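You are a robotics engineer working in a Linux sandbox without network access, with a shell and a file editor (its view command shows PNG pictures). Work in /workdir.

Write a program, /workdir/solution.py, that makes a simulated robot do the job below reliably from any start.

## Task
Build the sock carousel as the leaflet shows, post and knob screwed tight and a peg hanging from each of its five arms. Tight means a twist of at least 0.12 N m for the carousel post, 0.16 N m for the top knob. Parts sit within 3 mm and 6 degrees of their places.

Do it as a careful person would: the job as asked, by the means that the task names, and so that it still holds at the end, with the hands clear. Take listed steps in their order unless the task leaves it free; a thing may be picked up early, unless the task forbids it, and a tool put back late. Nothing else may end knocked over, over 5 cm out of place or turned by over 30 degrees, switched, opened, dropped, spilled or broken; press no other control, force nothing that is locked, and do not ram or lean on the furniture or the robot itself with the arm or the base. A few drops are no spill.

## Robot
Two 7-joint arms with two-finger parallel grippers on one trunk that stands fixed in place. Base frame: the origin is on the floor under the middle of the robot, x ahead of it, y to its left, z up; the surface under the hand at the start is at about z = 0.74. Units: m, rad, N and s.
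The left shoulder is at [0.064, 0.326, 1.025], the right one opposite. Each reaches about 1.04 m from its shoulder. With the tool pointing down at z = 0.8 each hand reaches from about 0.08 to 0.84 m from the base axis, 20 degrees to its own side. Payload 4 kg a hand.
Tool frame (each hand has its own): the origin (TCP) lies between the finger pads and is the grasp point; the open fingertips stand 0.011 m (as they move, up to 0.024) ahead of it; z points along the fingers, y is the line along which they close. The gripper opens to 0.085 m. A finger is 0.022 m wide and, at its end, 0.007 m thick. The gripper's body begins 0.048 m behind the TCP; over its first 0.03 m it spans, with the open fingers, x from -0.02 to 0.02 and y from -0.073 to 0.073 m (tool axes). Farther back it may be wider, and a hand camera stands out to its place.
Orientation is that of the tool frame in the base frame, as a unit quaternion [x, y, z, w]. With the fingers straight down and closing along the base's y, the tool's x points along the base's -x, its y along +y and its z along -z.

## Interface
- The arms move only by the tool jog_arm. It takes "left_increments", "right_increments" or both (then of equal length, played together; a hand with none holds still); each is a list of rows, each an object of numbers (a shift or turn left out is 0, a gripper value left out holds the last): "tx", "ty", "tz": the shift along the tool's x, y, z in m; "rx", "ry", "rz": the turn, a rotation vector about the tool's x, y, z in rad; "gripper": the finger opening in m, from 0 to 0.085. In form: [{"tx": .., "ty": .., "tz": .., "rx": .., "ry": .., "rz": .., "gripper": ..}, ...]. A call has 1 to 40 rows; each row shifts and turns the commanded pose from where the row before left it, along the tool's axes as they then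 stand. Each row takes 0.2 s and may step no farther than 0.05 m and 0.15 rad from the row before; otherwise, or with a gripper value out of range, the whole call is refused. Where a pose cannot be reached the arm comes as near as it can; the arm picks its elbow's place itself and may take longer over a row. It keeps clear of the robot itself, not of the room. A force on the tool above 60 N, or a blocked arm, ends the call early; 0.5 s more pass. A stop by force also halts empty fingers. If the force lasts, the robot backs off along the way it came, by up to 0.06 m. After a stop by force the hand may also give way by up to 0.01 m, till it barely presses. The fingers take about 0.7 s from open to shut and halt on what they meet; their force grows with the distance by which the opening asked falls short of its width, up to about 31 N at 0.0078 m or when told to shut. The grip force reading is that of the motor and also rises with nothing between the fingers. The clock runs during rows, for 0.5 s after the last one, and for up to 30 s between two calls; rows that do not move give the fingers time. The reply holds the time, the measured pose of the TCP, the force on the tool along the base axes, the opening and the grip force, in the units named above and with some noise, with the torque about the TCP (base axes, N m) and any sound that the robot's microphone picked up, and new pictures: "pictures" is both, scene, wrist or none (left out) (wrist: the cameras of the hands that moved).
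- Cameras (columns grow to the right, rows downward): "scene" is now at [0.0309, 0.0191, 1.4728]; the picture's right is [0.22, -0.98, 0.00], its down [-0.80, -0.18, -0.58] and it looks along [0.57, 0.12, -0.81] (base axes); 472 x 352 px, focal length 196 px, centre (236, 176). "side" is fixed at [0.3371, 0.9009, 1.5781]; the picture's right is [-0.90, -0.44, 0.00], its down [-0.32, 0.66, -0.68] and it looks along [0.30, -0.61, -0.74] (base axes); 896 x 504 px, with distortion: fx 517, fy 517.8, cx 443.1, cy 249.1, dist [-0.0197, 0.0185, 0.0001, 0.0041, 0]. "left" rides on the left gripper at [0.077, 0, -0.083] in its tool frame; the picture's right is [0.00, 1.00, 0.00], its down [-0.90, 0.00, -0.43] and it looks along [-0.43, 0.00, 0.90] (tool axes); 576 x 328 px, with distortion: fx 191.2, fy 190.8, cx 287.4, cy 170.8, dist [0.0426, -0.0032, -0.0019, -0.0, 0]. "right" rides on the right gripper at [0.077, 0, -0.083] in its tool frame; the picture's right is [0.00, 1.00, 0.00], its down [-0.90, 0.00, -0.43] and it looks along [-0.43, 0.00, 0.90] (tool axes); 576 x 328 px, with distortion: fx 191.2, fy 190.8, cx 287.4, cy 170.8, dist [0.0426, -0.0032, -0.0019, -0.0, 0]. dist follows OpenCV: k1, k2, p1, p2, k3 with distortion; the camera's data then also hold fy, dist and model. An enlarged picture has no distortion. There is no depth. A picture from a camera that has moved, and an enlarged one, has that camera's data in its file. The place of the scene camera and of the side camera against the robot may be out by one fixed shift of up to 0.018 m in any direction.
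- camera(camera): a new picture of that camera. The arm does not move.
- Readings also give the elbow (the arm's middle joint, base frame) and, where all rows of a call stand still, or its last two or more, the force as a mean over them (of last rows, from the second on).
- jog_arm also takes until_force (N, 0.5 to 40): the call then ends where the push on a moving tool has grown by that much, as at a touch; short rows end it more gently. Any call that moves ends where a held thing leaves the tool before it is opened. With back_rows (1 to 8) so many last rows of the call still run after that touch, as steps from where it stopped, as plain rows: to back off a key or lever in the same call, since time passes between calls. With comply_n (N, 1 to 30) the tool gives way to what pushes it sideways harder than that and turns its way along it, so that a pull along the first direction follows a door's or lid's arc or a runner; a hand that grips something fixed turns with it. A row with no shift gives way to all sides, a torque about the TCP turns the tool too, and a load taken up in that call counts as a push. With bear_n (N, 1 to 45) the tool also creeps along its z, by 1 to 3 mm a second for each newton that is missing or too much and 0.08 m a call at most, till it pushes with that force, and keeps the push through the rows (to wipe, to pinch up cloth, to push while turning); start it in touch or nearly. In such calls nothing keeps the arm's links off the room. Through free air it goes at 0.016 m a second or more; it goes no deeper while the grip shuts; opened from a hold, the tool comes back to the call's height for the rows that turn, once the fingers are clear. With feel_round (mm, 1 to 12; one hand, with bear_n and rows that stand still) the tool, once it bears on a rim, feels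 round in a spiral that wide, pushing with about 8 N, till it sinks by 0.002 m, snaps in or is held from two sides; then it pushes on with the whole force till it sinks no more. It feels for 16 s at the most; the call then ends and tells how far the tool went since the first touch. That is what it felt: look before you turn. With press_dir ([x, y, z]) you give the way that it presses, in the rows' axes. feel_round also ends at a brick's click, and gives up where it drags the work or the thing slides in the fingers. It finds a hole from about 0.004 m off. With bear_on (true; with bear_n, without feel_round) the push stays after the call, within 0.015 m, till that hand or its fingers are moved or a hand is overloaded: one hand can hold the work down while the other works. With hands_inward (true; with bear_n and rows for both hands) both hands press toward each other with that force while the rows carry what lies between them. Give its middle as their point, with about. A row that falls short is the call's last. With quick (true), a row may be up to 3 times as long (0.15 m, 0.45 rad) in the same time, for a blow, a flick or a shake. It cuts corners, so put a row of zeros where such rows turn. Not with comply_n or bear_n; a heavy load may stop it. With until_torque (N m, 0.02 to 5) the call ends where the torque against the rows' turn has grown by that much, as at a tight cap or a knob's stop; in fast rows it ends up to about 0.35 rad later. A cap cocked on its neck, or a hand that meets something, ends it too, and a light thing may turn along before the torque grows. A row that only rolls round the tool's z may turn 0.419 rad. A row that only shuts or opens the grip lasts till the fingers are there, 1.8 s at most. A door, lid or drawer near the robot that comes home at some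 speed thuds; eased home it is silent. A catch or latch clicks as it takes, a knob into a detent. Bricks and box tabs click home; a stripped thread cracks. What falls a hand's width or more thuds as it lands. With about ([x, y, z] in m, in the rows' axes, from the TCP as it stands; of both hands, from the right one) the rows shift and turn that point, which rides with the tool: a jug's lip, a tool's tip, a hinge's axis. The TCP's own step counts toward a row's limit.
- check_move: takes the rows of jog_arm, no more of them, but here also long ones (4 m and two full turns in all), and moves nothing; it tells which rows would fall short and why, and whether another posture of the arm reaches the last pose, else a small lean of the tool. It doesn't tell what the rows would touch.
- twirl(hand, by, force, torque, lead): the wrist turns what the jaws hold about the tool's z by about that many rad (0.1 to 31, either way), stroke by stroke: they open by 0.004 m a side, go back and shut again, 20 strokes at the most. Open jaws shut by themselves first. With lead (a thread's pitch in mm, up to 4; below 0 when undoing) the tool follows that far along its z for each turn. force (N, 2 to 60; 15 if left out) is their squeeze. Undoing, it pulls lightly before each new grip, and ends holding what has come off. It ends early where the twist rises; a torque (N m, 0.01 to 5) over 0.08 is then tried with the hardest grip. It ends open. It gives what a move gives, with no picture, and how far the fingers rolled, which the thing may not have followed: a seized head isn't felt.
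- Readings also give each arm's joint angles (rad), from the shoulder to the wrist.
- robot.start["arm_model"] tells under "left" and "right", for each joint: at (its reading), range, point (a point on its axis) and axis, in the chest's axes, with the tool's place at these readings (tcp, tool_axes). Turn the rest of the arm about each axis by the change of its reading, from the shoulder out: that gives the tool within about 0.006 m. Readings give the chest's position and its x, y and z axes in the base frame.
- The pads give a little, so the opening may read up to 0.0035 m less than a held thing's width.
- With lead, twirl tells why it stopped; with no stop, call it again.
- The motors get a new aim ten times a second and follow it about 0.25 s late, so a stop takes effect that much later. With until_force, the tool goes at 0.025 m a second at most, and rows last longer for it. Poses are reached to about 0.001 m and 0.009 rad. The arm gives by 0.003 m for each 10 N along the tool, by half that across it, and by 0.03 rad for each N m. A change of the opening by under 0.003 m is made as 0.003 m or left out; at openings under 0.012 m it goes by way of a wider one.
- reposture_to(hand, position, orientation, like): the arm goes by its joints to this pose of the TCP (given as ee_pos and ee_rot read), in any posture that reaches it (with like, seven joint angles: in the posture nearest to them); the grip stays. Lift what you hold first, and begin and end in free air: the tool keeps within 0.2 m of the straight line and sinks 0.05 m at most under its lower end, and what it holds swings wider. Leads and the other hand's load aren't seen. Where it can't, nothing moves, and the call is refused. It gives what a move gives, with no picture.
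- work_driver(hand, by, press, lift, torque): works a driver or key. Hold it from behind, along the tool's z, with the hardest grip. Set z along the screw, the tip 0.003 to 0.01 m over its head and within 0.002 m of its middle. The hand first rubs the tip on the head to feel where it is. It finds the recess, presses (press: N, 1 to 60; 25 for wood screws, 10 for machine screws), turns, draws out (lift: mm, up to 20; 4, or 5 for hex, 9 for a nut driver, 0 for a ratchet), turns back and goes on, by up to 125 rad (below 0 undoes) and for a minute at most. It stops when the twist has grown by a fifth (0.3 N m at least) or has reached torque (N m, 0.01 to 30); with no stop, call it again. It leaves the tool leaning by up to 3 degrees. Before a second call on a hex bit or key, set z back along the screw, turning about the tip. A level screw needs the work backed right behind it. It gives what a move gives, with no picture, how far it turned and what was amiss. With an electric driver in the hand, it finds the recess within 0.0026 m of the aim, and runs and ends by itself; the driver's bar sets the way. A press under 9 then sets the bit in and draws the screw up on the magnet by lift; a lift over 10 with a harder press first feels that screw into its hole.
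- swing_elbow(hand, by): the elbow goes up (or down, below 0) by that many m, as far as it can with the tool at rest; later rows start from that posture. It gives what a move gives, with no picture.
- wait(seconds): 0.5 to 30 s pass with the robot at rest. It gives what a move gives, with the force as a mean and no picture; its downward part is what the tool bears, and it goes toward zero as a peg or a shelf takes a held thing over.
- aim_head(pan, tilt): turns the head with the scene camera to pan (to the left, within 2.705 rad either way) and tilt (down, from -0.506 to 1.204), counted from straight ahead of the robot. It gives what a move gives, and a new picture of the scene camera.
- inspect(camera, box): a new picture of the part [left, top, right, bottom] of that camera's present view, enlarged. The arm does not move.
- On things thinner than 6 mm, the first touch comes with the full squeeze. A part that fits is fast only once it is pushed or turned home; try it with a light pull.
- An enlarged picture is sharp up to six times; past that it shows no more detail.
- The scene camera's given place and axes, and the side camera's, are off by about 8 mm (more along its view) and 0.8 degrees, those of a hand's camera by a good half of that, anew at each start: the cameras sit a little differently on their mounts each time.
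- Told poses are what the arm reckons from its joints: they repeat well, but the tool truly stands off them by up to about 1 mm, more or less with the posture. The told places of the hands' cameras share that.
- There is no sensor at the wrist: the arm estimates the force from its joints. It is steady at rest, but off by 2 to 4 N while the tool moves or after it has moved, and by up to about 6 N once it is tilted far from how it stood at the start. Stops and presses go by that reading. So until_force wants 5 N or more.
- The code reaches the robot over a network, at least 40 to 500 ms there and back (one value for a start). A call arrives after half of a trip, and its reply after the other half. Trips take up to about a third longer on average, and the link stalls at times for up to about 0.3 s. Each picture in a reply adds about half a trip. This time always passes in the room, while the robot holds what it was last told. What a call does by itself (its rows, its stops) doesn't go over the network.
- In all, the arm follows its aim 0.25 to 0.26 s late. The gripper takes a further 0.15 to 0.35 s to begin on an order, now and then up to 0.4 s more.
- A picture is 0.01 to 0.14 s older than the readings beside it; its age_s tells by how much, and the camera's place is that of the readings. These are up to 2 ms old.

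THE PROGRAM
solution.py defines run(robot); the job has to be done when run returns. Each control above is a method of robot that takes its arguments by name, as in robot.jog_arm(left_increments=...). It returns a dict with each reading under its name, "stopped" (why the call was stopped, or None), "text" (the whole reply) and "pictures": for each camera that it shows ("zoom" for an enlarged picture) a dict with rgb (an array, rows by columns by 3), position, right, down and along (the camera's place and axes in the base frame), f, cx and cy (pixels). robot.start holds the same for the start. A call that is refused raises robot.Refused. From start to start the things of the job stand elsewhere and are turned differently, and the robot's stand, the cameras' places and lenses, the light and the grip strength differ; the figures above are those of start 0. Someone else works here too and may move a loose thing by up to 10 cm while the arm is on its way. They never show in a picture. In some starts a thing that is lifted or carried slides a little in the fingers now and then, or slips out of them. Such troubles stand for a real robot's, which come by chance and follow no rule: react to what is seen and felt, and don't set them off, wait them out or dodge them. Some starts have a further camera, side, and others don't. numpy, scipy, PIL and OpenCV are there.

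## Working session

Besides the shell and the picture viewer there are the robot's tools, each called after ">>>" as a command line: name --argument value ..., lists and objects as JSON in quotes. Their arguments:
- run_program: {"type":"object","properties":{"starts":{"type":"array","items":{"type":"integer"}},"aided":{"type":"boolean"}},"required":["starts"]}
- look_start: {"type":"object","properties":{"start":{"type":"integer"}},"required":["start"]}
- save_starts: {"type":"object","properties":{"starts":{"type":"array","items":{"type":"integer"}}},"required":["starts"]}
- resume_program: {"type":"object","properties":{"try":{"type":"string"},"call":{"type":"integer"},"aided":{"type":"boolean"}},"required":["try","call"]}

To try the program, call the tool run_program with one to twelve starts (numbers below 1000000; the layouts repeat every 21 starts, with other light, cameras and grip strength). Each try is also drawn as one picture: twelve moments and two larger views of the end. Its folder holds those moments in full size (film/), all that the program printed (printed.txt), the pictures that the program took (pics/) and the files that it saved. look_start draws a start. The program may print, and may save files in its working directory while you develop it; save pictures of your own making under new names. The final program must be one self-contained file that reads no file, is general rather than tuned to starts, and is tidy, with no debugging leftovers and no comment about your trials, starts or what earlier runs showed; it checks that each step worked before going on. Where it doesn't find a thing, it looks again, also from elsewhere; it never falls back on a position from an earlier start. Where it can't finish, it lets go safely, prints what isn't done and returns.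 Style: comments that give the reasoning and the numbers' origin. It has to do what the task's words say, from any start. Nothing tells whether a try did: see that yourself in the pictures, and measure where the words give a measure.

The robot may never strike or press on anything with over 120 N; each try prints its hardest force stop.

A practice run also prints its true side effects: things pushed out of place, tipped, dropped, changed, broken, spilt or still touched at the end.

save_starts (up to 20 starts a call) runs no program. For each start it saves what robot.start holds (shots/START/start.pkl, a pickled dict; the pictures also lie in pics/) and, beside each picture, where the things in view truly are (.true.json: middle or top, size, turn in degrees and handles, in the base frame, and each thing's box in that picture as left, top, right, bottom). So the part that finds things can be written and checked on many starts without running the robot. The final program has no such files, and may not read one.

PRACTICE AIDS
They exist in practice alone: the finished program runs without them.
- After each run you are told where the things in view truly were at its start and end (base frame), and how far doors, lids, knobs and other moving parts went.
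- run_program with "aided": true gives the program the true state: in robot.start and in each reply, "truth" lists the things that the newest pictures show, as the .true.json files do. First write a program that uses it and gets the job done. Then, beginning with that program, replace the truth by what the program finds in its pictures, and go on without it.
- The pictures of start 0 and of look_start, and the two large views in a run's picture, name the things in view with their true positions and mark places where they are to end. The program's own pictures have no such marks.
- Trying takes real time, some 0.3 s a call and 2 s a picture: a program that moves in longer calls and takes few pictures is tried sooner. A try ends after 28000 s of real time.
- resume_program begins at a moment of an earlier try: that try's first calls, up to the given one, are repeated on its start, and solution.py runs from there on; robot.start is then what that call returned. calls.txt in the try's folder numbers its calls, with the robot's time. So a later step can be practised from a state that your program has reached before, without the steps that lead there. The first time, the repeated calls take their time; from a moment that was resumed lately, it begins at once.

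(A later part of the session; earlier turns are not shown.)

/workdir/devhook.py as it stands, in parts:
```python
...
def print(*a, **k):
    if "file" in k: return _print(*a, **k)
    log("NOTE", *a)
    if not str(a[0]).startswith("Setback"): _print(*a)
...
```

>>> run_program --starts '[136,137,138,139,140,141,142,143,144,145]'

```text
start 136: the program ran to its end; ended at 1359 s after 460 calls; force stops 0; side effects: none; picture: runs/033_start136/film.png
truly, at the start (base frame, m): iron foot middle [0.66, 0.01, 0.761], turned -90.0 degrees; carousel hub middle [0.636, 0.175, 0.752], turned 97.0 degrees; carousel arm middle [0.598, 0.324, 0.759], turned 98.0 degrees; hanging peg middle [0.508, -0.169, 0.749], turned 175.0 degrees; carousel arm middle [0.376, 0.126, 0.747], turned 21.0 degrees; hanging peg middle [0.514, -0.015, 0.749], turned -153.0 degrees; carousel arm middle [0.679, 0.336, 0.759], turned 98.0 degrees; hanging peg middle [0.805, -0.037, 0.749], turned 87.0 degrees; carousel arm middle [0.498, 0.109, 0.747], turned -90.0 degrees; hanging peg middle [0.582, -0.141, 0.749], turned -18.0 degrees; carousel arm middle [0.766, 0.202, 0.747], turned 137.0 degrees; hanging peg middle [0.762, -0.322, 0.749], turned 67.0 degrees; locking disc middle [0.884, 0.08, 0.745], turned 146.0 degrees; carousel post middle [0.642, -0.099, 0.755], turned -36.0 degrees; top knob middle [0.675, -0.172, 0.752], turned 93.0 degrees; peg rack middle [0.7, -0.255, 0.771], turned -90.0 degrees
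truly, at the end (base frame, m): iron foot middle [0.639, 0.02, 0.761], turned -91.0 degrees; carousel hub middle [0.638, 0.02, 0.906], turned 100.0 degrees; carousel arm middle [0.7, 0.051, 0.915], turned 27.0 degrees; hanging peg middle [0.584, -0.083, 0.909], turned 102.0 degrees; carousel arm middle [0.627, 0.089, 0.915], turned 99.0 degrees; hanging peg middle [0.74, 0.073, 0.908], turned 26.0 degrees; carousel arm middle [0.687, -0.03, 0.915], turned -45.0 degrees; hanging peg middle [0.523, 0.04, 0.908], turned 81.0 degrees; carousel arm middle [0.606, -0.043, 0.915], turned -117.0 degrees; hanging peg middle [0.719, -0.063, 0.908], turned 166.0 degrees; carousel arm middle [0.569, 0.032, 0.915], turned 169.0 degrees; hanging peg middle [0.618, 0.134, 0.909], turned 71.0 degrees; locking disc middle [0.639, 0.02, 0.935], turned 68.0 degrees; carousel post middle [0.639, 0.02, 0.86], turned -51.0 degrees; top knob middle [0.639, 0.02, 0.952], turned 103.0 degrees
Setback: the foot is not yet within reach.
The carousel is built.

start 137: the program ran to its end; ended at 1398 s after 413 calls; force stops 0; side effects: none; picture: runs/033_start137/film.png
truly, at the start (base frame, m): iron foot middle [0.558, 0.147, 0.761], turned -87.0 degrees; carousel hub middle [0.398, 0.469, 0.752], turned -64.0 degrees; carousel arm middle [0.72, 0.151, 0.747], turned -81.0 degrees; hanging peg middle [0.516, -0.105, 0.78], turned -90.0 degrees; carousel arm middle [0.518, 0.402, 0.759], turned 85.0 degrees; hanging peg middle [0.398, -0.167, 0.749], turned 58.0 degrees; carousel arm middle [0.383, 0.103, 0.747], turned -101.0 degrees; hanging peg middle [0.6, -0.105, 0.78], turned -90.0 degrees; carousel arm middle [0.6, 0.395, 0.759], turned 85.0 degrees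; hanging peg middle [0.408, -0.005, 0.749], turned -104.0 degrees; carousel arm middle [0.641, 0.392, 0.759], turned 85.0 degrees; hanging peg middle [0.542, -0.17, 0.749], turned 73.0 degrees; locking disc middle [0.559, -0.021, 0.745], turned -101.0 degrees; carousel post middle [0.793, -0.028, 0.755], turned 36.0 degrees; top knob middle [0.821, 0.146, 0.752], turned 62.0 degrees; peg rack middle [0.6, -0.105, 0.771], turned -90.0 degrees
truly, at the end (base frame, m): iron foot middle [0.558, 0.147, 0.761], turned -87.0 degrees; carousel hub middle [0.558, 0.147, 0.906], turned 169.0 degrees; carousel arm middle [0.549, 0.216, 0.915], turned 99.0 degrees; hanging peg middle [0.506, 0.046, 0.908], turned -121.0 degrees; carousel arm middle [0.526, 0.085, 0.915], turned -117.0 degrees; hanging peg middle [0.663, 0.195, 0.909], turned -180.0 degrees; carousel arm middle [0.622, 0.177, 0.915], turned 25.0 degrees; hanging peg middle [0.445, 0.168, 0.909], turned -71.0 degrees; carousel arm middle [0.609, 0.098, 0.915], turned -43.0 degrees; hanging peg middle [0.64, 0.068, 0.908], turned 75.0 degrees; carousel arm middle [0.49, 0.159, 0.915], turned 169.0 degrees; hanging peg middle [0.54, 0.261, 0.908], turned 100.0 degrees; locking disc middle [0.559, 0.147, 0.935], turned -110.0 degrees; carousel post middle [0.558, 0.147, 0.86], turned 150.0 degrees; top knob middle [0.558, 0.147, 0.952], turned 27.0 degrees; arm rest middle [0.558, 0.386, 0.751], turned -95.0 degrees
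The carousel is built.

start 138: the program ran to its end; ended at 1401 s after 467 calls; force stops 0; side effects: none; picture: runs/033_start138/film.png
truly, at the start (base frame, m): iron foot middle [0.562, 0.068, 0.761], turned -94.0 degrees; carousel hub middle [0.385, 0.035, 0.752], turned 167.0 degrees; carousel arm middle [0.28, 0.261, 0.747], turned 136.0 degrees; hanging peg middle [0.78, -0.084, 0.749], turned 68.0 degrees; carousel arm middle [0.623, 0.39, 0.759], turned 64.0 degrees; hanging peg middle [0.333, -0.18, 0.749], turned 153.0 degrees; carousel arm middle [0.433, 0.274, 0.747], turned 124.0 degrees; hanging peg middle [0.54, -0.087, 0.749], turned 22.0 degrees; carousel arm middle [0.697, 0.354, 0.759], turned 64.0 degrees; hanging peg middle [0.624, -0.29, 0.749], turned 160.0 degrees; carousel arm middle [0.753, 0.035, 0.747], turned -90.0 degrees; hanging peg middle [0.551, -0.342, 0.749], turned -131.0 degrees; locking disc middle [0.39, -0.07, 0.745], turned 132.0 degrees; carousel post middle [0.785, -0.216, 0.755], turned -142.0 degrees; top knob middle [0.709, 0.247, 0.752], turned 163.0 degrees; peg rack middle [0.6, -0.205, 0.771], turned -90.0 degrees
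truly, at the end (base frame, m): iron foot middle [0.562, 0.068, 0.761], turned -94.0 degrees; carousel hub middle [0.562, 0.067, 0.906], turned 150.0 degrees; carousel arm middle [0.578, 0.136, 0.915], turned 77.0 degrees; hanging peg middle [0.463, 0.126, 0.908], turned 165.0 degrees; carousel arm middle [0.51, 0.021, 0.915], turned -138.0 degrees; hanging peg middle [0.476, -0.007, 0.909], turned -19.0 degrees; carousel arm middle [0.502, 0.103, 0.915], turned 150.0 degrees; hanging peg middle [0.587, 0.18, 0.909], turned 75.0 degrees; carousel arm middle [0.632, 0.074, 0.915], turned 5.0 degrees; hanging peg middle [0.678, 0.077, 0.908], turned 159.0 degrees; carousel arm middle [0.59, 0.003, 0.915], turned -68.0 degrees; hanging peg middle [0.606, -0.039, 0.908], turned 78.0 degrees; locking disc middle [0.562, 0.067, 0.935], turned 59.0 degrees; carousel post middle [0.562, 0.068, 0.86], turned 65.0 degrees; top knob middle [0.562, 0.068, 0.952], turned 69.0 degrees; arm rest middle [0.655, 0.361, 0.751], turned -116.0 degrees
Setback: the arm has given way in the fingers.
Setback: the peg has slipped.
The carousel is built.

start 139: the program ran to its end; ended at 1407 s after 409 calls; force stops 0; side effects: none; picture: runs/033_start139/film.png
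truly, at the start (base frame, m): iron foot middle [0.56, 0.01, 0.761], turned -90.0 degrees; carousel hub middle [0.702, -0.05, 0.752], turned -19.0 degrees; carousel arm middle [0.424, 0.23, 0.747], turned 2.0 degrees; hanging peg middle [0.407, 0.009, 0.749], turned -46.0 degrees; carousel arm middle [0.524, 0.148, 0.747], turned 164.0 degrees; hanging peg middle [0.717, -0.342, 0.749], turned 25.0 degrees; carousel arm middle [0.381, 0.092, 0.747], turned -148.0 degrees; hanging peg middle [0.532, -0.119, 0.749], turned -87.0 degrees; carousel arm middle [0.42, 0.378, 0.747], turned 7.0 degrees; hanging peg middle [0.416, -0.342, 0.749], turned -85.0 degrees; carousel arm middle [0.67, 0.325, 0.759], turned 95.0 degrees; hanging peg middle [0.517, -0.183, 0.749], turned -102.0 degrees; locking disc middle [0.376, -0.201, 0.745], turned -122.0 degrees; carousel post middle [0.768, -0.167, 0.755], turned -154.0 degrees; top knob middle [0.319, 0.259, 0.752], turned 95.0 degrees; peg rack middle [0.6, -0.255, 0.771], turned -90.0 degrees
truly, at the end (base frame, m): iron foot middle [0.56, 0.01, 0.761], turned -90.0 degrees; carousel hub middle [0.56, 0.01, 0.906], turned 77.0 degrees; carousel arm middle [0.5, 0.045, 0.915], turned 150.0 degrees; hanging peg middle [0.46, 0.068, 0.908], turned -28.0 degrees; carousel arm middle [0.575, 0.079, 0.915], turned 78.0 degrees; hanging peg middle [0.474, -0.067, 0.909], turned -170.0 degrees; carousel arm middle [0.587, -0.054, 0.915], turned -67.0 degrees; hanging peg middle [0.583, 0.122, 0.908], turned -160.0 degrees; carousel arm middle [0.63, 0.016, 0.915], turned 5.0 degrees; hanging peg middle [0.605, -0.095, 0.908], turned 142.0 degrees; carousel arm middle [0.507, -0.036, 0.915], turned -138.0 degrees; hanging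 peg middle [0.675, 0.021, 0.908], turned 5.0 degrees; locking disc middle [0.56, 0.011, 0.935], turned -163.0 degrees; carousel post middle [0.56, 0.01, 0.86], turned -171.0 degrees; top knob middle [0.56, 0.01, 0.952], turned 78.0 degrees; peg rack middle [0.6, -0.255, 0.771], turned -90.0 degrees
The carousel is built.

start 140: the program ran to its end; ended at 1308 s after 411 calls; force stops 0; side effects: none; picture: runs/033_start140/film.png
truly, at the start (base frame, m): iron foot middle [0.56, -0.026, 0.761], turned -92.0 degrees; carousel hub middle [0.694, 0.049, 0.752], turned 98.0 degrees; carousel arm middle [0.502, 0.245, 0.759], turned 109.0 degrees; hanging peg middle [0.385, -0.364, 0.749], turned -143.0 degrees; carousel arm middle [0.355, 0.15, 0.747], turned 100.0 degrees; hanging peg middle [0.82, -0.221, 0.749], turned 130.0 degrees; carousel arm middle [0.361, -0.088, 0.747], turned 147.0 degrees; hanging peg middle [0.819, -0.135, 0.749], turned -95.0 degrees; carousel arm middle [0.566, 0.139, 0.747], turned -163.0 degrees; hanging peg middle [0.768, -0.031, 0.749], turned -90.0 degrees; carousel arm middle [0.658, 0.298, 0.759], turned 109.0 degrees; hanging peg middle [0.53, -0.23, 0.749], turned -110.0 degrees; locking disc middle [0.423, -0.179, 0.745], turned 75.0 degrees; carousel post middle [0.491, -0.368, 0.755], turned -134.0 degrees; top knob middle [0.684, -0.092, 0.752], turned -1.0 degrees; peg rack middle [0.6, -0.305, 0.771], turned -90.0 degrees
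truly, at the end (base frame, m): iron foot middle [0.56, -0.026, 0.761], turned -92.0 degrees; carousel hub middle [0.559, -0.025, 0.906], turned 165.0 degrees; carousel arm middle [0.604, -0.08, 0.915], turned -51.0 degrees; hanging peg middle [0.666, 0.015, 0.909], turned 172.0 degrees; carousel arm middle [0.624, 0.0, 0.915], turned 22.0 degrees; hanging peg middle [0.447, 0.001, 0.908], turned 163.0 degrees; carousel arm middle [0.522, -0.084, 0.915], turned -123.0 degrees; hanging peg middle [0.497, -0.122, 0.909], turned -154.0 degrees; carousel arm middle [0.555, 0.044, 0.915], turned 93.0 degrees; hanging peg middle [0.551, 0.089, 0.909], turned 91.0 degrees; carousel arm middle [0.492, -0.008, 0.915], turned 166.0 degrees; hanging peg middle [0.633, -0.115, 0.908], turned 99.0 degrees; locking disc middle [0.56, -0.025, 0.935], turned 95.0 degrees; carousel post middle [0.56, -0.026, 0.86], turned 178.0 degrees; top knob middle [0.56, -0.026, 0.952], turned 109.0 degrees; peg rack middle [0.6, -0.305, 0.771], turned -90.0 degrees
The carousel is built.

start 141: the program ran to its end; ended at 1580 s after 493 calls; force stops 0; side effects: none; picture: runs/033_start141/film.png
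truly, at the start (base frame, m): iron foot middle [0.507, -0.122, 0.761], turned -93.0 degrees; carousel hub middle [0.349, 0.048, 0.752], turned -105.0 degrees; carousel arm middle [0.68, -0.168, 0.747], turned -128.0 degrees; hanging peg middle [0.808, -0.236, 0.749], turned -45.0 degrees; carousel arm middle [0.437, 0.123, 0.747], turned -83.0 degrees; hanging peg middle [0.376, -0.384, 0.749], turned 57.0 degrees; carousel arm middle [0.563, 0.267, 0.747], turned -38.0 degrees; hanging peg middle [0.576, -0.501, 0.749], turned 40.0 degrees; carousel arm middle [0.627, 0.041, 0.747], turned -160.0 degrees; hanging peg middle [0.562, -0.303, 0.749], turned -166.0 degrees; carousel arm middle [0.69, 0.155, 0.759], turned 89.0 degrees; hanging peg middle [0.768, -0.416, 0.749], turned -2.0 degrees; locking disc middle [0.674, -0.054, 0.745], turned -112.0 degrees; carousel post middle [0.315, -0.236, 0.755], turned 16.0 degrees; top knob middle [0.734, 0.046, 0.752], turned -66.0 degrees; arm rest middle [0.608, 0.144, 0.751], turned -91.0 degrees
truly, at the end (base frame, m): iron foot middle [0.507, -0.122, 0.761], turned -93.0 degrees; carousel hub middle [0.507, -0.121, 0.906], turned 154.0 degrees; carousel arm middle [0.576, -0.108, 0.915], turned 11.0 degrees; hanging peg middle [0.524, -0.008, 0.909], turned -154.0 degrees; carousel arm middle [0.458, -0.171, 0.915], turned -134.0 degrees; hanging peg middle [0.426, -0.203, 0.908], turned 48.0 degrees; carousel arm middle [0.54, -0.183, 0.915], turned -62.0 degrees; hanging peg middle [0.404, -0.072, 0.909], turned -172.0 degrees; carousel arm middle [0.516, -0.052, 0.915], turned 82.0 degrees; hanging peg middle [0.621, -0.098, 0.908], turned -21.0 degrees; carousel arm middle [0.444, -0.091, 0.915], turned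 154.0 degrees; hanging peg middle [0.56, -0.223, 0.909], turned 60.0 degrees; locking disc middle [0.507, -0.121, 0.935], turned -34.0 degrees; carousel post middle [0.507, -0.122, 0.86], turned -1.0 degrees; top knob middle [0.507, -0.122, 0.952], turned -74.0 degrees; peg rack middle [0.6, -0.405, 0.771], turned -90.0 degrees
The carousel is built.

start 142: the program ran to its end; ended at 1743 s after 579 calls; force stops 0; side effects: none; picture: runs/033_start142/film.png
truly, at the start (base frame, m): iron foot middle [0.6, 0.061, 0.761], turned -85.0 degrees; carousel hub middle [0.424, 0.221, 0.752], turned 38.0 degrees; carousel arm middle [0.645, 0.454, 0.747], turned -24.0 degrees; hanging peg middle [0.46, 0.099, 0.749], turned -29.0 degrees; carousel arm middle [0.556, 0.19, 0.747], turned -15.0 degrees; hanging peg middle [0.407, -0.295, 0.749], turned 149.0 degrees; carousel arm middle [0.644, 0.32, 0.759], turned 95.0 degrees; hanging peg middle [0.755, 0.011, 0.749], turned 46.0 degrees; carousel arm middle [0.685, 0.323, 0.759], turned 95.0 degrees; hanging peg middle [0.411, -0.128, 0.749], turned -168.0 degrees; carousel arm middle [0.45, 0.341, 0.747], turned -164.0 degrees; hanging peg middle [0.727, 0.171, 0.749], turned 124.0 degrees; locking disc middle [0.555, -0.089, 0.745], turned 50.0 degrees; carousel post middle [0.833, -0.234, 0.755], turned -103.0 degrees; top knob middle [0.872, 0.102, 0.752], turned -63.0 degrees; peg rack middle [0.65, -0.205, 0.771], turned -90.0 degrees
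truly, at the end (base frame, m): iron foot middle [0.6, 0.061, 0.761], turned -85.0 degrees; carousel hub middle [0.6, 0.061, 0.906], turned 34.0 degrees; carousel arm middle [0.655, 0.018, 0.915], turned -38.0 degrees; hanging peg middle [0.691, -0.012, 0.908], turned 173.0 degrees; carousel arm middle [0.53, 0.064, 0.915], turned 178.0 degrees; hanging peg middle [0.693, 0.125, 0.908], turned 93.0 degrees; carousel arm middle [0.58, 0.128, 0.915], turned 106.0 degrees; hanging peg middle [0.483, 0.064, 0.908], turned -42.0 degrees; carousel arm middle [0.657, 0.1, 0.915], turned 34.0 degrees; hanging peg middle [0.56, -0.05, 0.908], turned -170.0 degrees; carousel arm middle [0.575, -0.005, 0.915], turned -110.0 degrees; hanging peg middle [0.569, 0.172, 0.909], turned 132.0 degrees; locking disc middle [0.599, 0.061, 0.935], turned -79.0 degrees; carousel post middle [0.6, 0.061, 0.86], turned 10.0 degrees; top knob middle [0.6, 0.061, 0.952], turned -48.0 degrees; arm rest middle [0.645, 0.308, 0.751], turned -85.0 degrees
Setback: no post can be taken as it lies.
Setback: no post can be taken as it lies.
Setback: no post can be taken as it lies.
Setback: the post has slipped.
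Setback: the peg does not go into its seat.
The carousel is built.

start 143: the program ran to its end; ended at 1387 s after 441 calls; force stops 0; side effects: none; picture: runs/033_start143/film.png
truly, at the start (base frame, m): iron foot middle [0.598, 0.026, 0.761], turned -85.0 degrees; carousel hub middle [0.751, 0.143, 0.752], turned 164.0 degrees; carousel arm middle [0.554, 0.4, 0.747], turned -20.0 degrees; hanging peg middle [0.652, -0.115, 0.749], turned -33.0 degrees; carousel arm middle [0.468, 0.071, 0.747], turned 105.0 degrees; hanging peg middle [0.617, -0.383, 0.749], turned 146.0 degrees; carousel arm middle [0.666, 0.29, 0.759], turned 69.0 degrees; hanging peg middle [0.445, -0.153, 0.749], turned 118.0 degrees; carousel arm middle [0.395, 0.285, 0.747], turned -91.0 degrees; hanging peg middle [0.449, -0.228, 0.749], turned 96.0 degrees; carousel arm middle [0.72, -0.009, 0.747], turned -89.0 degrees; hanging peg middle [0.838, -0.282, 0.749], turned -20.0 degrees; locking disc middle [0.492, -0.344, 0.745], turned 150.0 degrees; carousel post middle [0.556, -0.161, 0.755], turned 126.0 degrees; top knob middle [0.797, -0.009, 0.752], turned -154.0 degrees; peg rack middle [0.65, -0.255, 0.771], turned -90.0 degrees
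truly, at the end (base frame, m): iron foot middle [0.598, 0.026, 0.761], turned -85.0 degrees; carousel hub middle [0.597, 0.026, 0.906], turned 116.0 degrees; carousel arm middle [0.529, 0.015, 0.915], turned -170.0 degrees; hanging peg middle [0.484, 0.007, 0.908], turned -168.0 degrees; carousel arm middle [0.565, 0.088, 0.915], turned 118.0 degrees; hanging peg middle [0.543, 0.129, 0.908], turned 85.0 degrees; carousel arm middle [0.658, -0.008, 0.915], turned -29.0 degrees; hanging peg middle [0.678, 0.109, 0.908], turned 41.0 degrees; carousel arm middle [0.584, -0.042, 0.915], turned -101.0 degrees; hanging peg middle [0.576, -0.086, 0.909], turned 169.0 degrees; carousel arm middle [0.646, 0.076, 0.915], turned 46.0 degrees; hanging peg middle [0.699, -0.028, 0.909], turned -175.0 degrees; locking disc middle [0.598, 0.025, 0.935], turned 165.0 degrees; carousel post middle [0.598, 0.026, 0.86], turned 122.0 degrees; top knob middle [0.598, 0.026, 0.952], turned 40.0 degrees; peg rack middle [0.65, -0.255, 0.771], turned -90.0 degrees
The carousel is built.

start 144: the program ran to its end; ended at 2251 s after 673 calls; force stops 0; side effects: none; picture: runs/033_start144/film.png
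truly, at the start (base frame, m): iron foot middle [0.555, -0.086, 0.761], turned -93.0 degrees; carousel hub middle [0.384, -0.111, 0.752], turned 88.0 degrees; carousel arm middle [0.574, 0.056, 0.747], turned 153.0 degrees; hanging peg middle [0.495, -0.448, 0.749], turned -91.0 degrees; carousel arm middle [0.38, 0.274, 0.747], turned 19.0 degrees; hanging peg middle [0.8, -0.367, 0.749], turned 121.0 degrees; carousel arm middle [0.392, 0.087, 0.747], turned -74.0 degrees; hanging peg middle [0.59, -0.251, 0.749], turned 141.0 degrees; carousel arm middle [0.623, 0.181, 0.759], turned 88.0 degrees; hanging peg middle [0.565, -0.441, 0.749], turned 93.0 degrees; carousel arm middle [0.71, 0.049, 0.747], turned 74.0 degrees; hanging peg middle [0.791, -0.06, 0.749], turned 28.0 degrees; locking disc middle [0.512, -0.261, 0.745], turned -154.0 degrees; carousel post middle [0.786, -0.245, 0.755], turned 26.0 degrees; top knob middle [0.677, -0.081, 0.752], turned -159.0 degrees; peg rack middle [0.6, -0.355, 0.771], turned -90.0 degrees
truly, at the end (base frame, m): iron foot middle [0.555, -0.086, 0.761], turned -93.0 degrees; carousel hub middle [0.555, -0.086, 0.906], turned 46.0 degrees; carousel arm middle [0.486, -0.097, 0.915], turned -171.0 degrees; hanging peg middle [0.44, -0.103, 0.909], turned -169.0 degrees; carousel arm middle [0.545, -0.155, 0.915], turned -98.0 degrees; hanging peg middle [0.657, -0.137, 0.909], turned 120.0 degrees; carousel arm middle [0.617, -0.117, 0.915], turned -26.0 degrees; hanging peg middle [0.5, 0.017, 0.908], turned -4.0 degrees; carousel arm middle [0.603, -0.035, 0.915], turned 47.0 degrees; hanging peg middle [0.54, -0.199, 0.908], turned 80.0 degrees; carousel arm middle [0.521, -0.024, 0.915], turned 118.0 degrees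; hanging peg middle [0.635, -0.001, 0.908], turned -30.0 degrees; locking disc middle [0.555, -0.087, 0.935], turned -74.0 degrees; carousel post middle [0.555, -0.086, 0.86], turned -163.0 degrees; top knob middle [0.555, -0.086, 0.952], turned -167.0 degrees; peg rack middle [0.6, -0.355, 0.771], turned -90.0 degrees
Setback: the post has slipped.
Setback: no loose post is to be found.
Setback: no post can be taken as it lies.
Setback: the arm has slipped.
The carousel is built.

start 145: the program ran to its end; ended at 1401 s after 446 calls; force stops 0; side effects: none; picture: runs/033_start145/film.png
truly, at the start (base frame, m): iron foot middle [0.61, 0.11, 0.761], turned -90.0 degrees; carousel hub middle [0.571, 0.285, 0.752], turned 91.0 degrees; carousel arm middle [0.428, 0.355, 0.747], turned 124.0 degrees; hanging peg middle [0.85, -0.012, 0.749], turned -57.0 degrees; carousel arm middle [0.617, 0.392, 0.759], turned 90.0 degrees; hanging peg middle [0.435, 0.013, 0.749], turned 23.0 degrees; carousel arm middle [0.703, 0.28, 0.747], turned -156.0 degrees; hanging peg middle [0.434, 0.109, 0.749], turned 54.0 degrees; carousel arm middle [0.561, 0.496, 0.747], turned 179.0 degrees; hanging peg middle [0.578, -0.064, 0.749], turned 9.0 degrees; carousel arm middle [0.74, 0.392, 0.759], turned 90.0 degrees; hanging peg middle [0.492, -0.115, 0.749], turned -70.0 degrees; locking disc middle [0.524, -0.289, 0.745], turned 135.0 degrees; carousel post middle [0.763, 0.181, 0.755], turned -64.0 degrees; top knob middle [0.489, 0.198, 0.752], turned 109.0 degrees; peg rack middle [0.65, -0.155, 0.771], turned -90.0 degrees
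truly, at the end (base frame, m): iron foot middle [0.61, 0.11, 0.761], turned -90.0 degrees; carousel hub middle [0.61, 0.111, 0.906], turned 102.0 degrees; carousel arm middle [0.661, 0.064, 0.915], turned -43.0 degrees; hanging peg middle [0.495, 0.124, 0.909], turned -160.0 degrees; carousel arm middle [0.671, 0.145, 0.915], turned 29.0 degrees; hanging peg middle [0.561, 0.007, 0.908], turned -175.0 degrees; carousel arm middle [0.54, 0.12, 0.915], turned 173.0 degrees; hanging peg middle [0.708, 0.167, 0.908], turned 86.0 degrees; carousel arm middle [0.596, 0.18, 0.915], turned 101.0 degrees; hanging peg middle [0.586, 0.223, 0.908], turned -161.0 degrees; carousel arm middle [0.58, 0.048, 0.915], turned -115.0 degrees; hanging peg middle [0.694, 0.032, 0.909], turned 104.0 degrees; locking disc middle [0.61, 0.111, 0.935], turned 170.0 degrees; carousel post middle [0.61, 0.11, 0.86], turned 58.0 degrees; top knob middle [0.61, 0.11, 0.952], turned 44.0 degrees; arm rest middle [0.658, 0.38, 0.751], turned -90.0 degrees
Setback: the arm has slid too far in the fingers.
Setback: the peg has slipped.
The carousel is built.
```

```bash
cd /workdir; cmp solution.py runs/033_start145/solution.py && cmp solution.py runs/033_start136/solution.py && echo "same file as ran"; grep -n -i "pickle\|open(\|truth\|start [0-9]\|trial\|debug" solution.py; grep -l "may not be tight\|cannot be made out in the pictures" runs/033_*/printed.txt; python3 - <<'E'
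import numpy as np, cv2
# true end places copied from the run's reply: post, hub, disc, knob; arms (x, y, turn); pegs (x, y); in mm
D={
136:([(639,20),(638,20),(639,20),(639,20)],100,[(700,51,27),(627,89,99),(687,-30,-45),(606,-43,-117),(569,32,169)],[(584,-83),(740,73),(523,40),(719,-63),(618,134)]),
137:([(558,147),(558,147),(559,147),(558,147)],169,[(549,216,99),(526,85,-117),(622,177,25),(609,98,-43),(490,159,169)],[(506,46),(663,195),(445,168),(640,68),(540,261)]),
138:([(562,68),(562,67),(562,67),(562,68)],150,[(578,136,77),(510,21,-138),(502,103,150),(632,74,5),(590,3,-68)],[(463,126),(476,-7),(587,180),(678,77),(606,-39)]),
139:([(560,10),(560,10),(560,11),(560,10)],77,[(500,45,150),(575,79,78),(587,-54,-67),(630,16,5),(507,-36,-138)],[(460,68),(474,-67),(583,122),(605,-95),(675,21)]),
140:([(560,-26),(559,-25),(560,-25),(560,-26)],165,[(604,-80,-51),(624,0,22),(522,-84,-123),(555,44,93),(492,-8,166)],[(666,15),(447,1),(497,-122),(551,89),(633,-115)]),
141:([(507,-122),(507,-121),(507,-121),(507,-122)],154,[(576,-108,11),(458,-171,-134),(540,-183,-62),(516,-52,82),(444,-91,154)],[(524,-8),(426,-203),(404,-72),(621,-98),(560,-223)]),
142:([(600,61),(600,61),(599,61),(600,61)],34,[(655,18,-38),(530,64,178),(580,128,106),(657,100,34),(575,-5,-110)],[(691,-12),(693,125),(483,64),(560,-50),(569,172)]),
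143:([(598,26),(597,26),(598,25),(598,26)],116,[(529,15,-170),(565,88,118),(658,-8,-29),(584,-42,-101),(646,76,46)],[(484,7),(543,129),(678,109),(576,-86),(699,-28)]),
144:([(555,-86),(555,-86),(555,-87),(555,-86)],46,[(486,-97,-171),(545,-155,-98),(617,-117,-26),(603,-35,47),(521,-24,118)],[(440,-103),(657,-137),(500,17),(540,-199),(635,-1)]),
145:([(610,110),(610,111),(610,111),(610,110)],102,[(661,64,-43),(671,145,29),(540,120,173),(596,180,101),(580,48,-115)],[(495,124),(561,7),(708,167),(586,223),(694,32)])}
for s,(c,h,arms,pegs) in D.items():
    c=np.array(c,float); A=np.array(arms,float); P=np.array(pegs,float)
    d=(A[:,2]-h+36)%72-36; u=lambda a:np.c_[np.cos(np.radians(a)),np.sin(np.radians(a))]
    arm=np.linalg.norm(A[:,:2]-(c[1]+69.6*u(A[:,2]-d)),axis=1)
    eyes=A[:,:2]+44.9*u(A[:,2]); dist=np.linalg.norm(P[:,None]-eyes,axis=2)
    print(s,'axis %.1f mm'%np.linalg.norm(c-c[0],axis=1).max(),'arm %.1f mm %.0f deg'%(arm.max(),abs(d).max()),'peg-to-eye %.1f mm'%dist.min(1).max(),'eyes filled',len(set(dist.argmin(1))))
ims=[]
import glob
for s in D:
    f=sorted(glob.glob(f'runs/033_start{s}/film/*.png'))[-1]; im=cv2.imread(f); H,W=im.shape[:2]
    im=cv2.resize(im[:int(H*.75),int(W*.1):int(W*.9)],(375,264),interpolation=cv2.INTER_CUBIC); cv2.putText(im,str(s),(5,20),0,.7,(0,255,255),2); ims.append(im)
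ims+=[0*ims[0]]*2
cv2.imwrite('v/ends033.png',np.vstack([np.hstack(ims[i:i+4]) for i in (0,4,8)]))
E
```

```text
same file as ran
136 axis 1.0 mm arm 2.3 mm 3 deg peg-to-eye 2.1 mm eyes filled 5
137 axis 1.0 mm arm 4.0 mm 4 deg peg-to-eye 2.1 mm eyes filled 5
138 axis 1.0 mm arm 1.8 mm 2 deg peg-to-eye 2.1 mm eyes filled 5
139 axis 1.0 mm arm 1.4 mm 1 deg peg-to-eye 1.6 mm eyes filled 5
140 axis 1.4 mm arm 1.5 mm 1 deg peg-to-eye 2.4 mm eyes filled 5
141 axis 1.0 mm arm 1.0 mm 1 deg peg-to-eye 1.8 mm eyes filled 5
142 axis 1.0 mm arm 1.3 mm 0 deg peg-to-eye 2.8 mm eyes filled 5
143 axis 1.0 mm arm 2.0 mm 2 deg peg-to-eye 2.5 mm eyes filled 5
144 axis 1.0 mm arm 1.4 mm 1 deg peg-to-eye 1.9 mm eyes filled 5
145 axis 1.0 mm arm 1.9 mm 1 deg peg-to-eye 2.3 mm eyes filled 5
```

View /workdir/v/ends033.png

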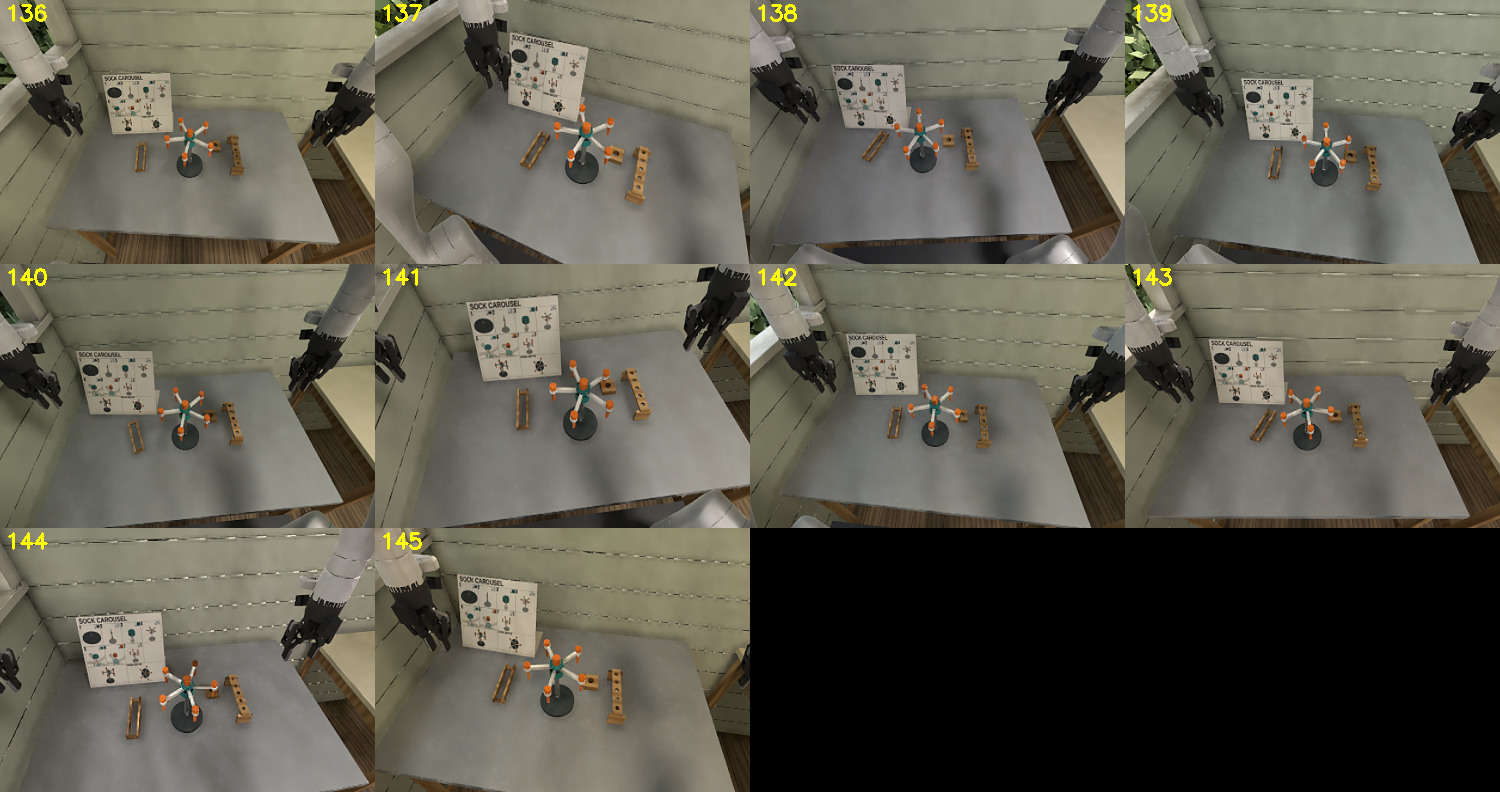

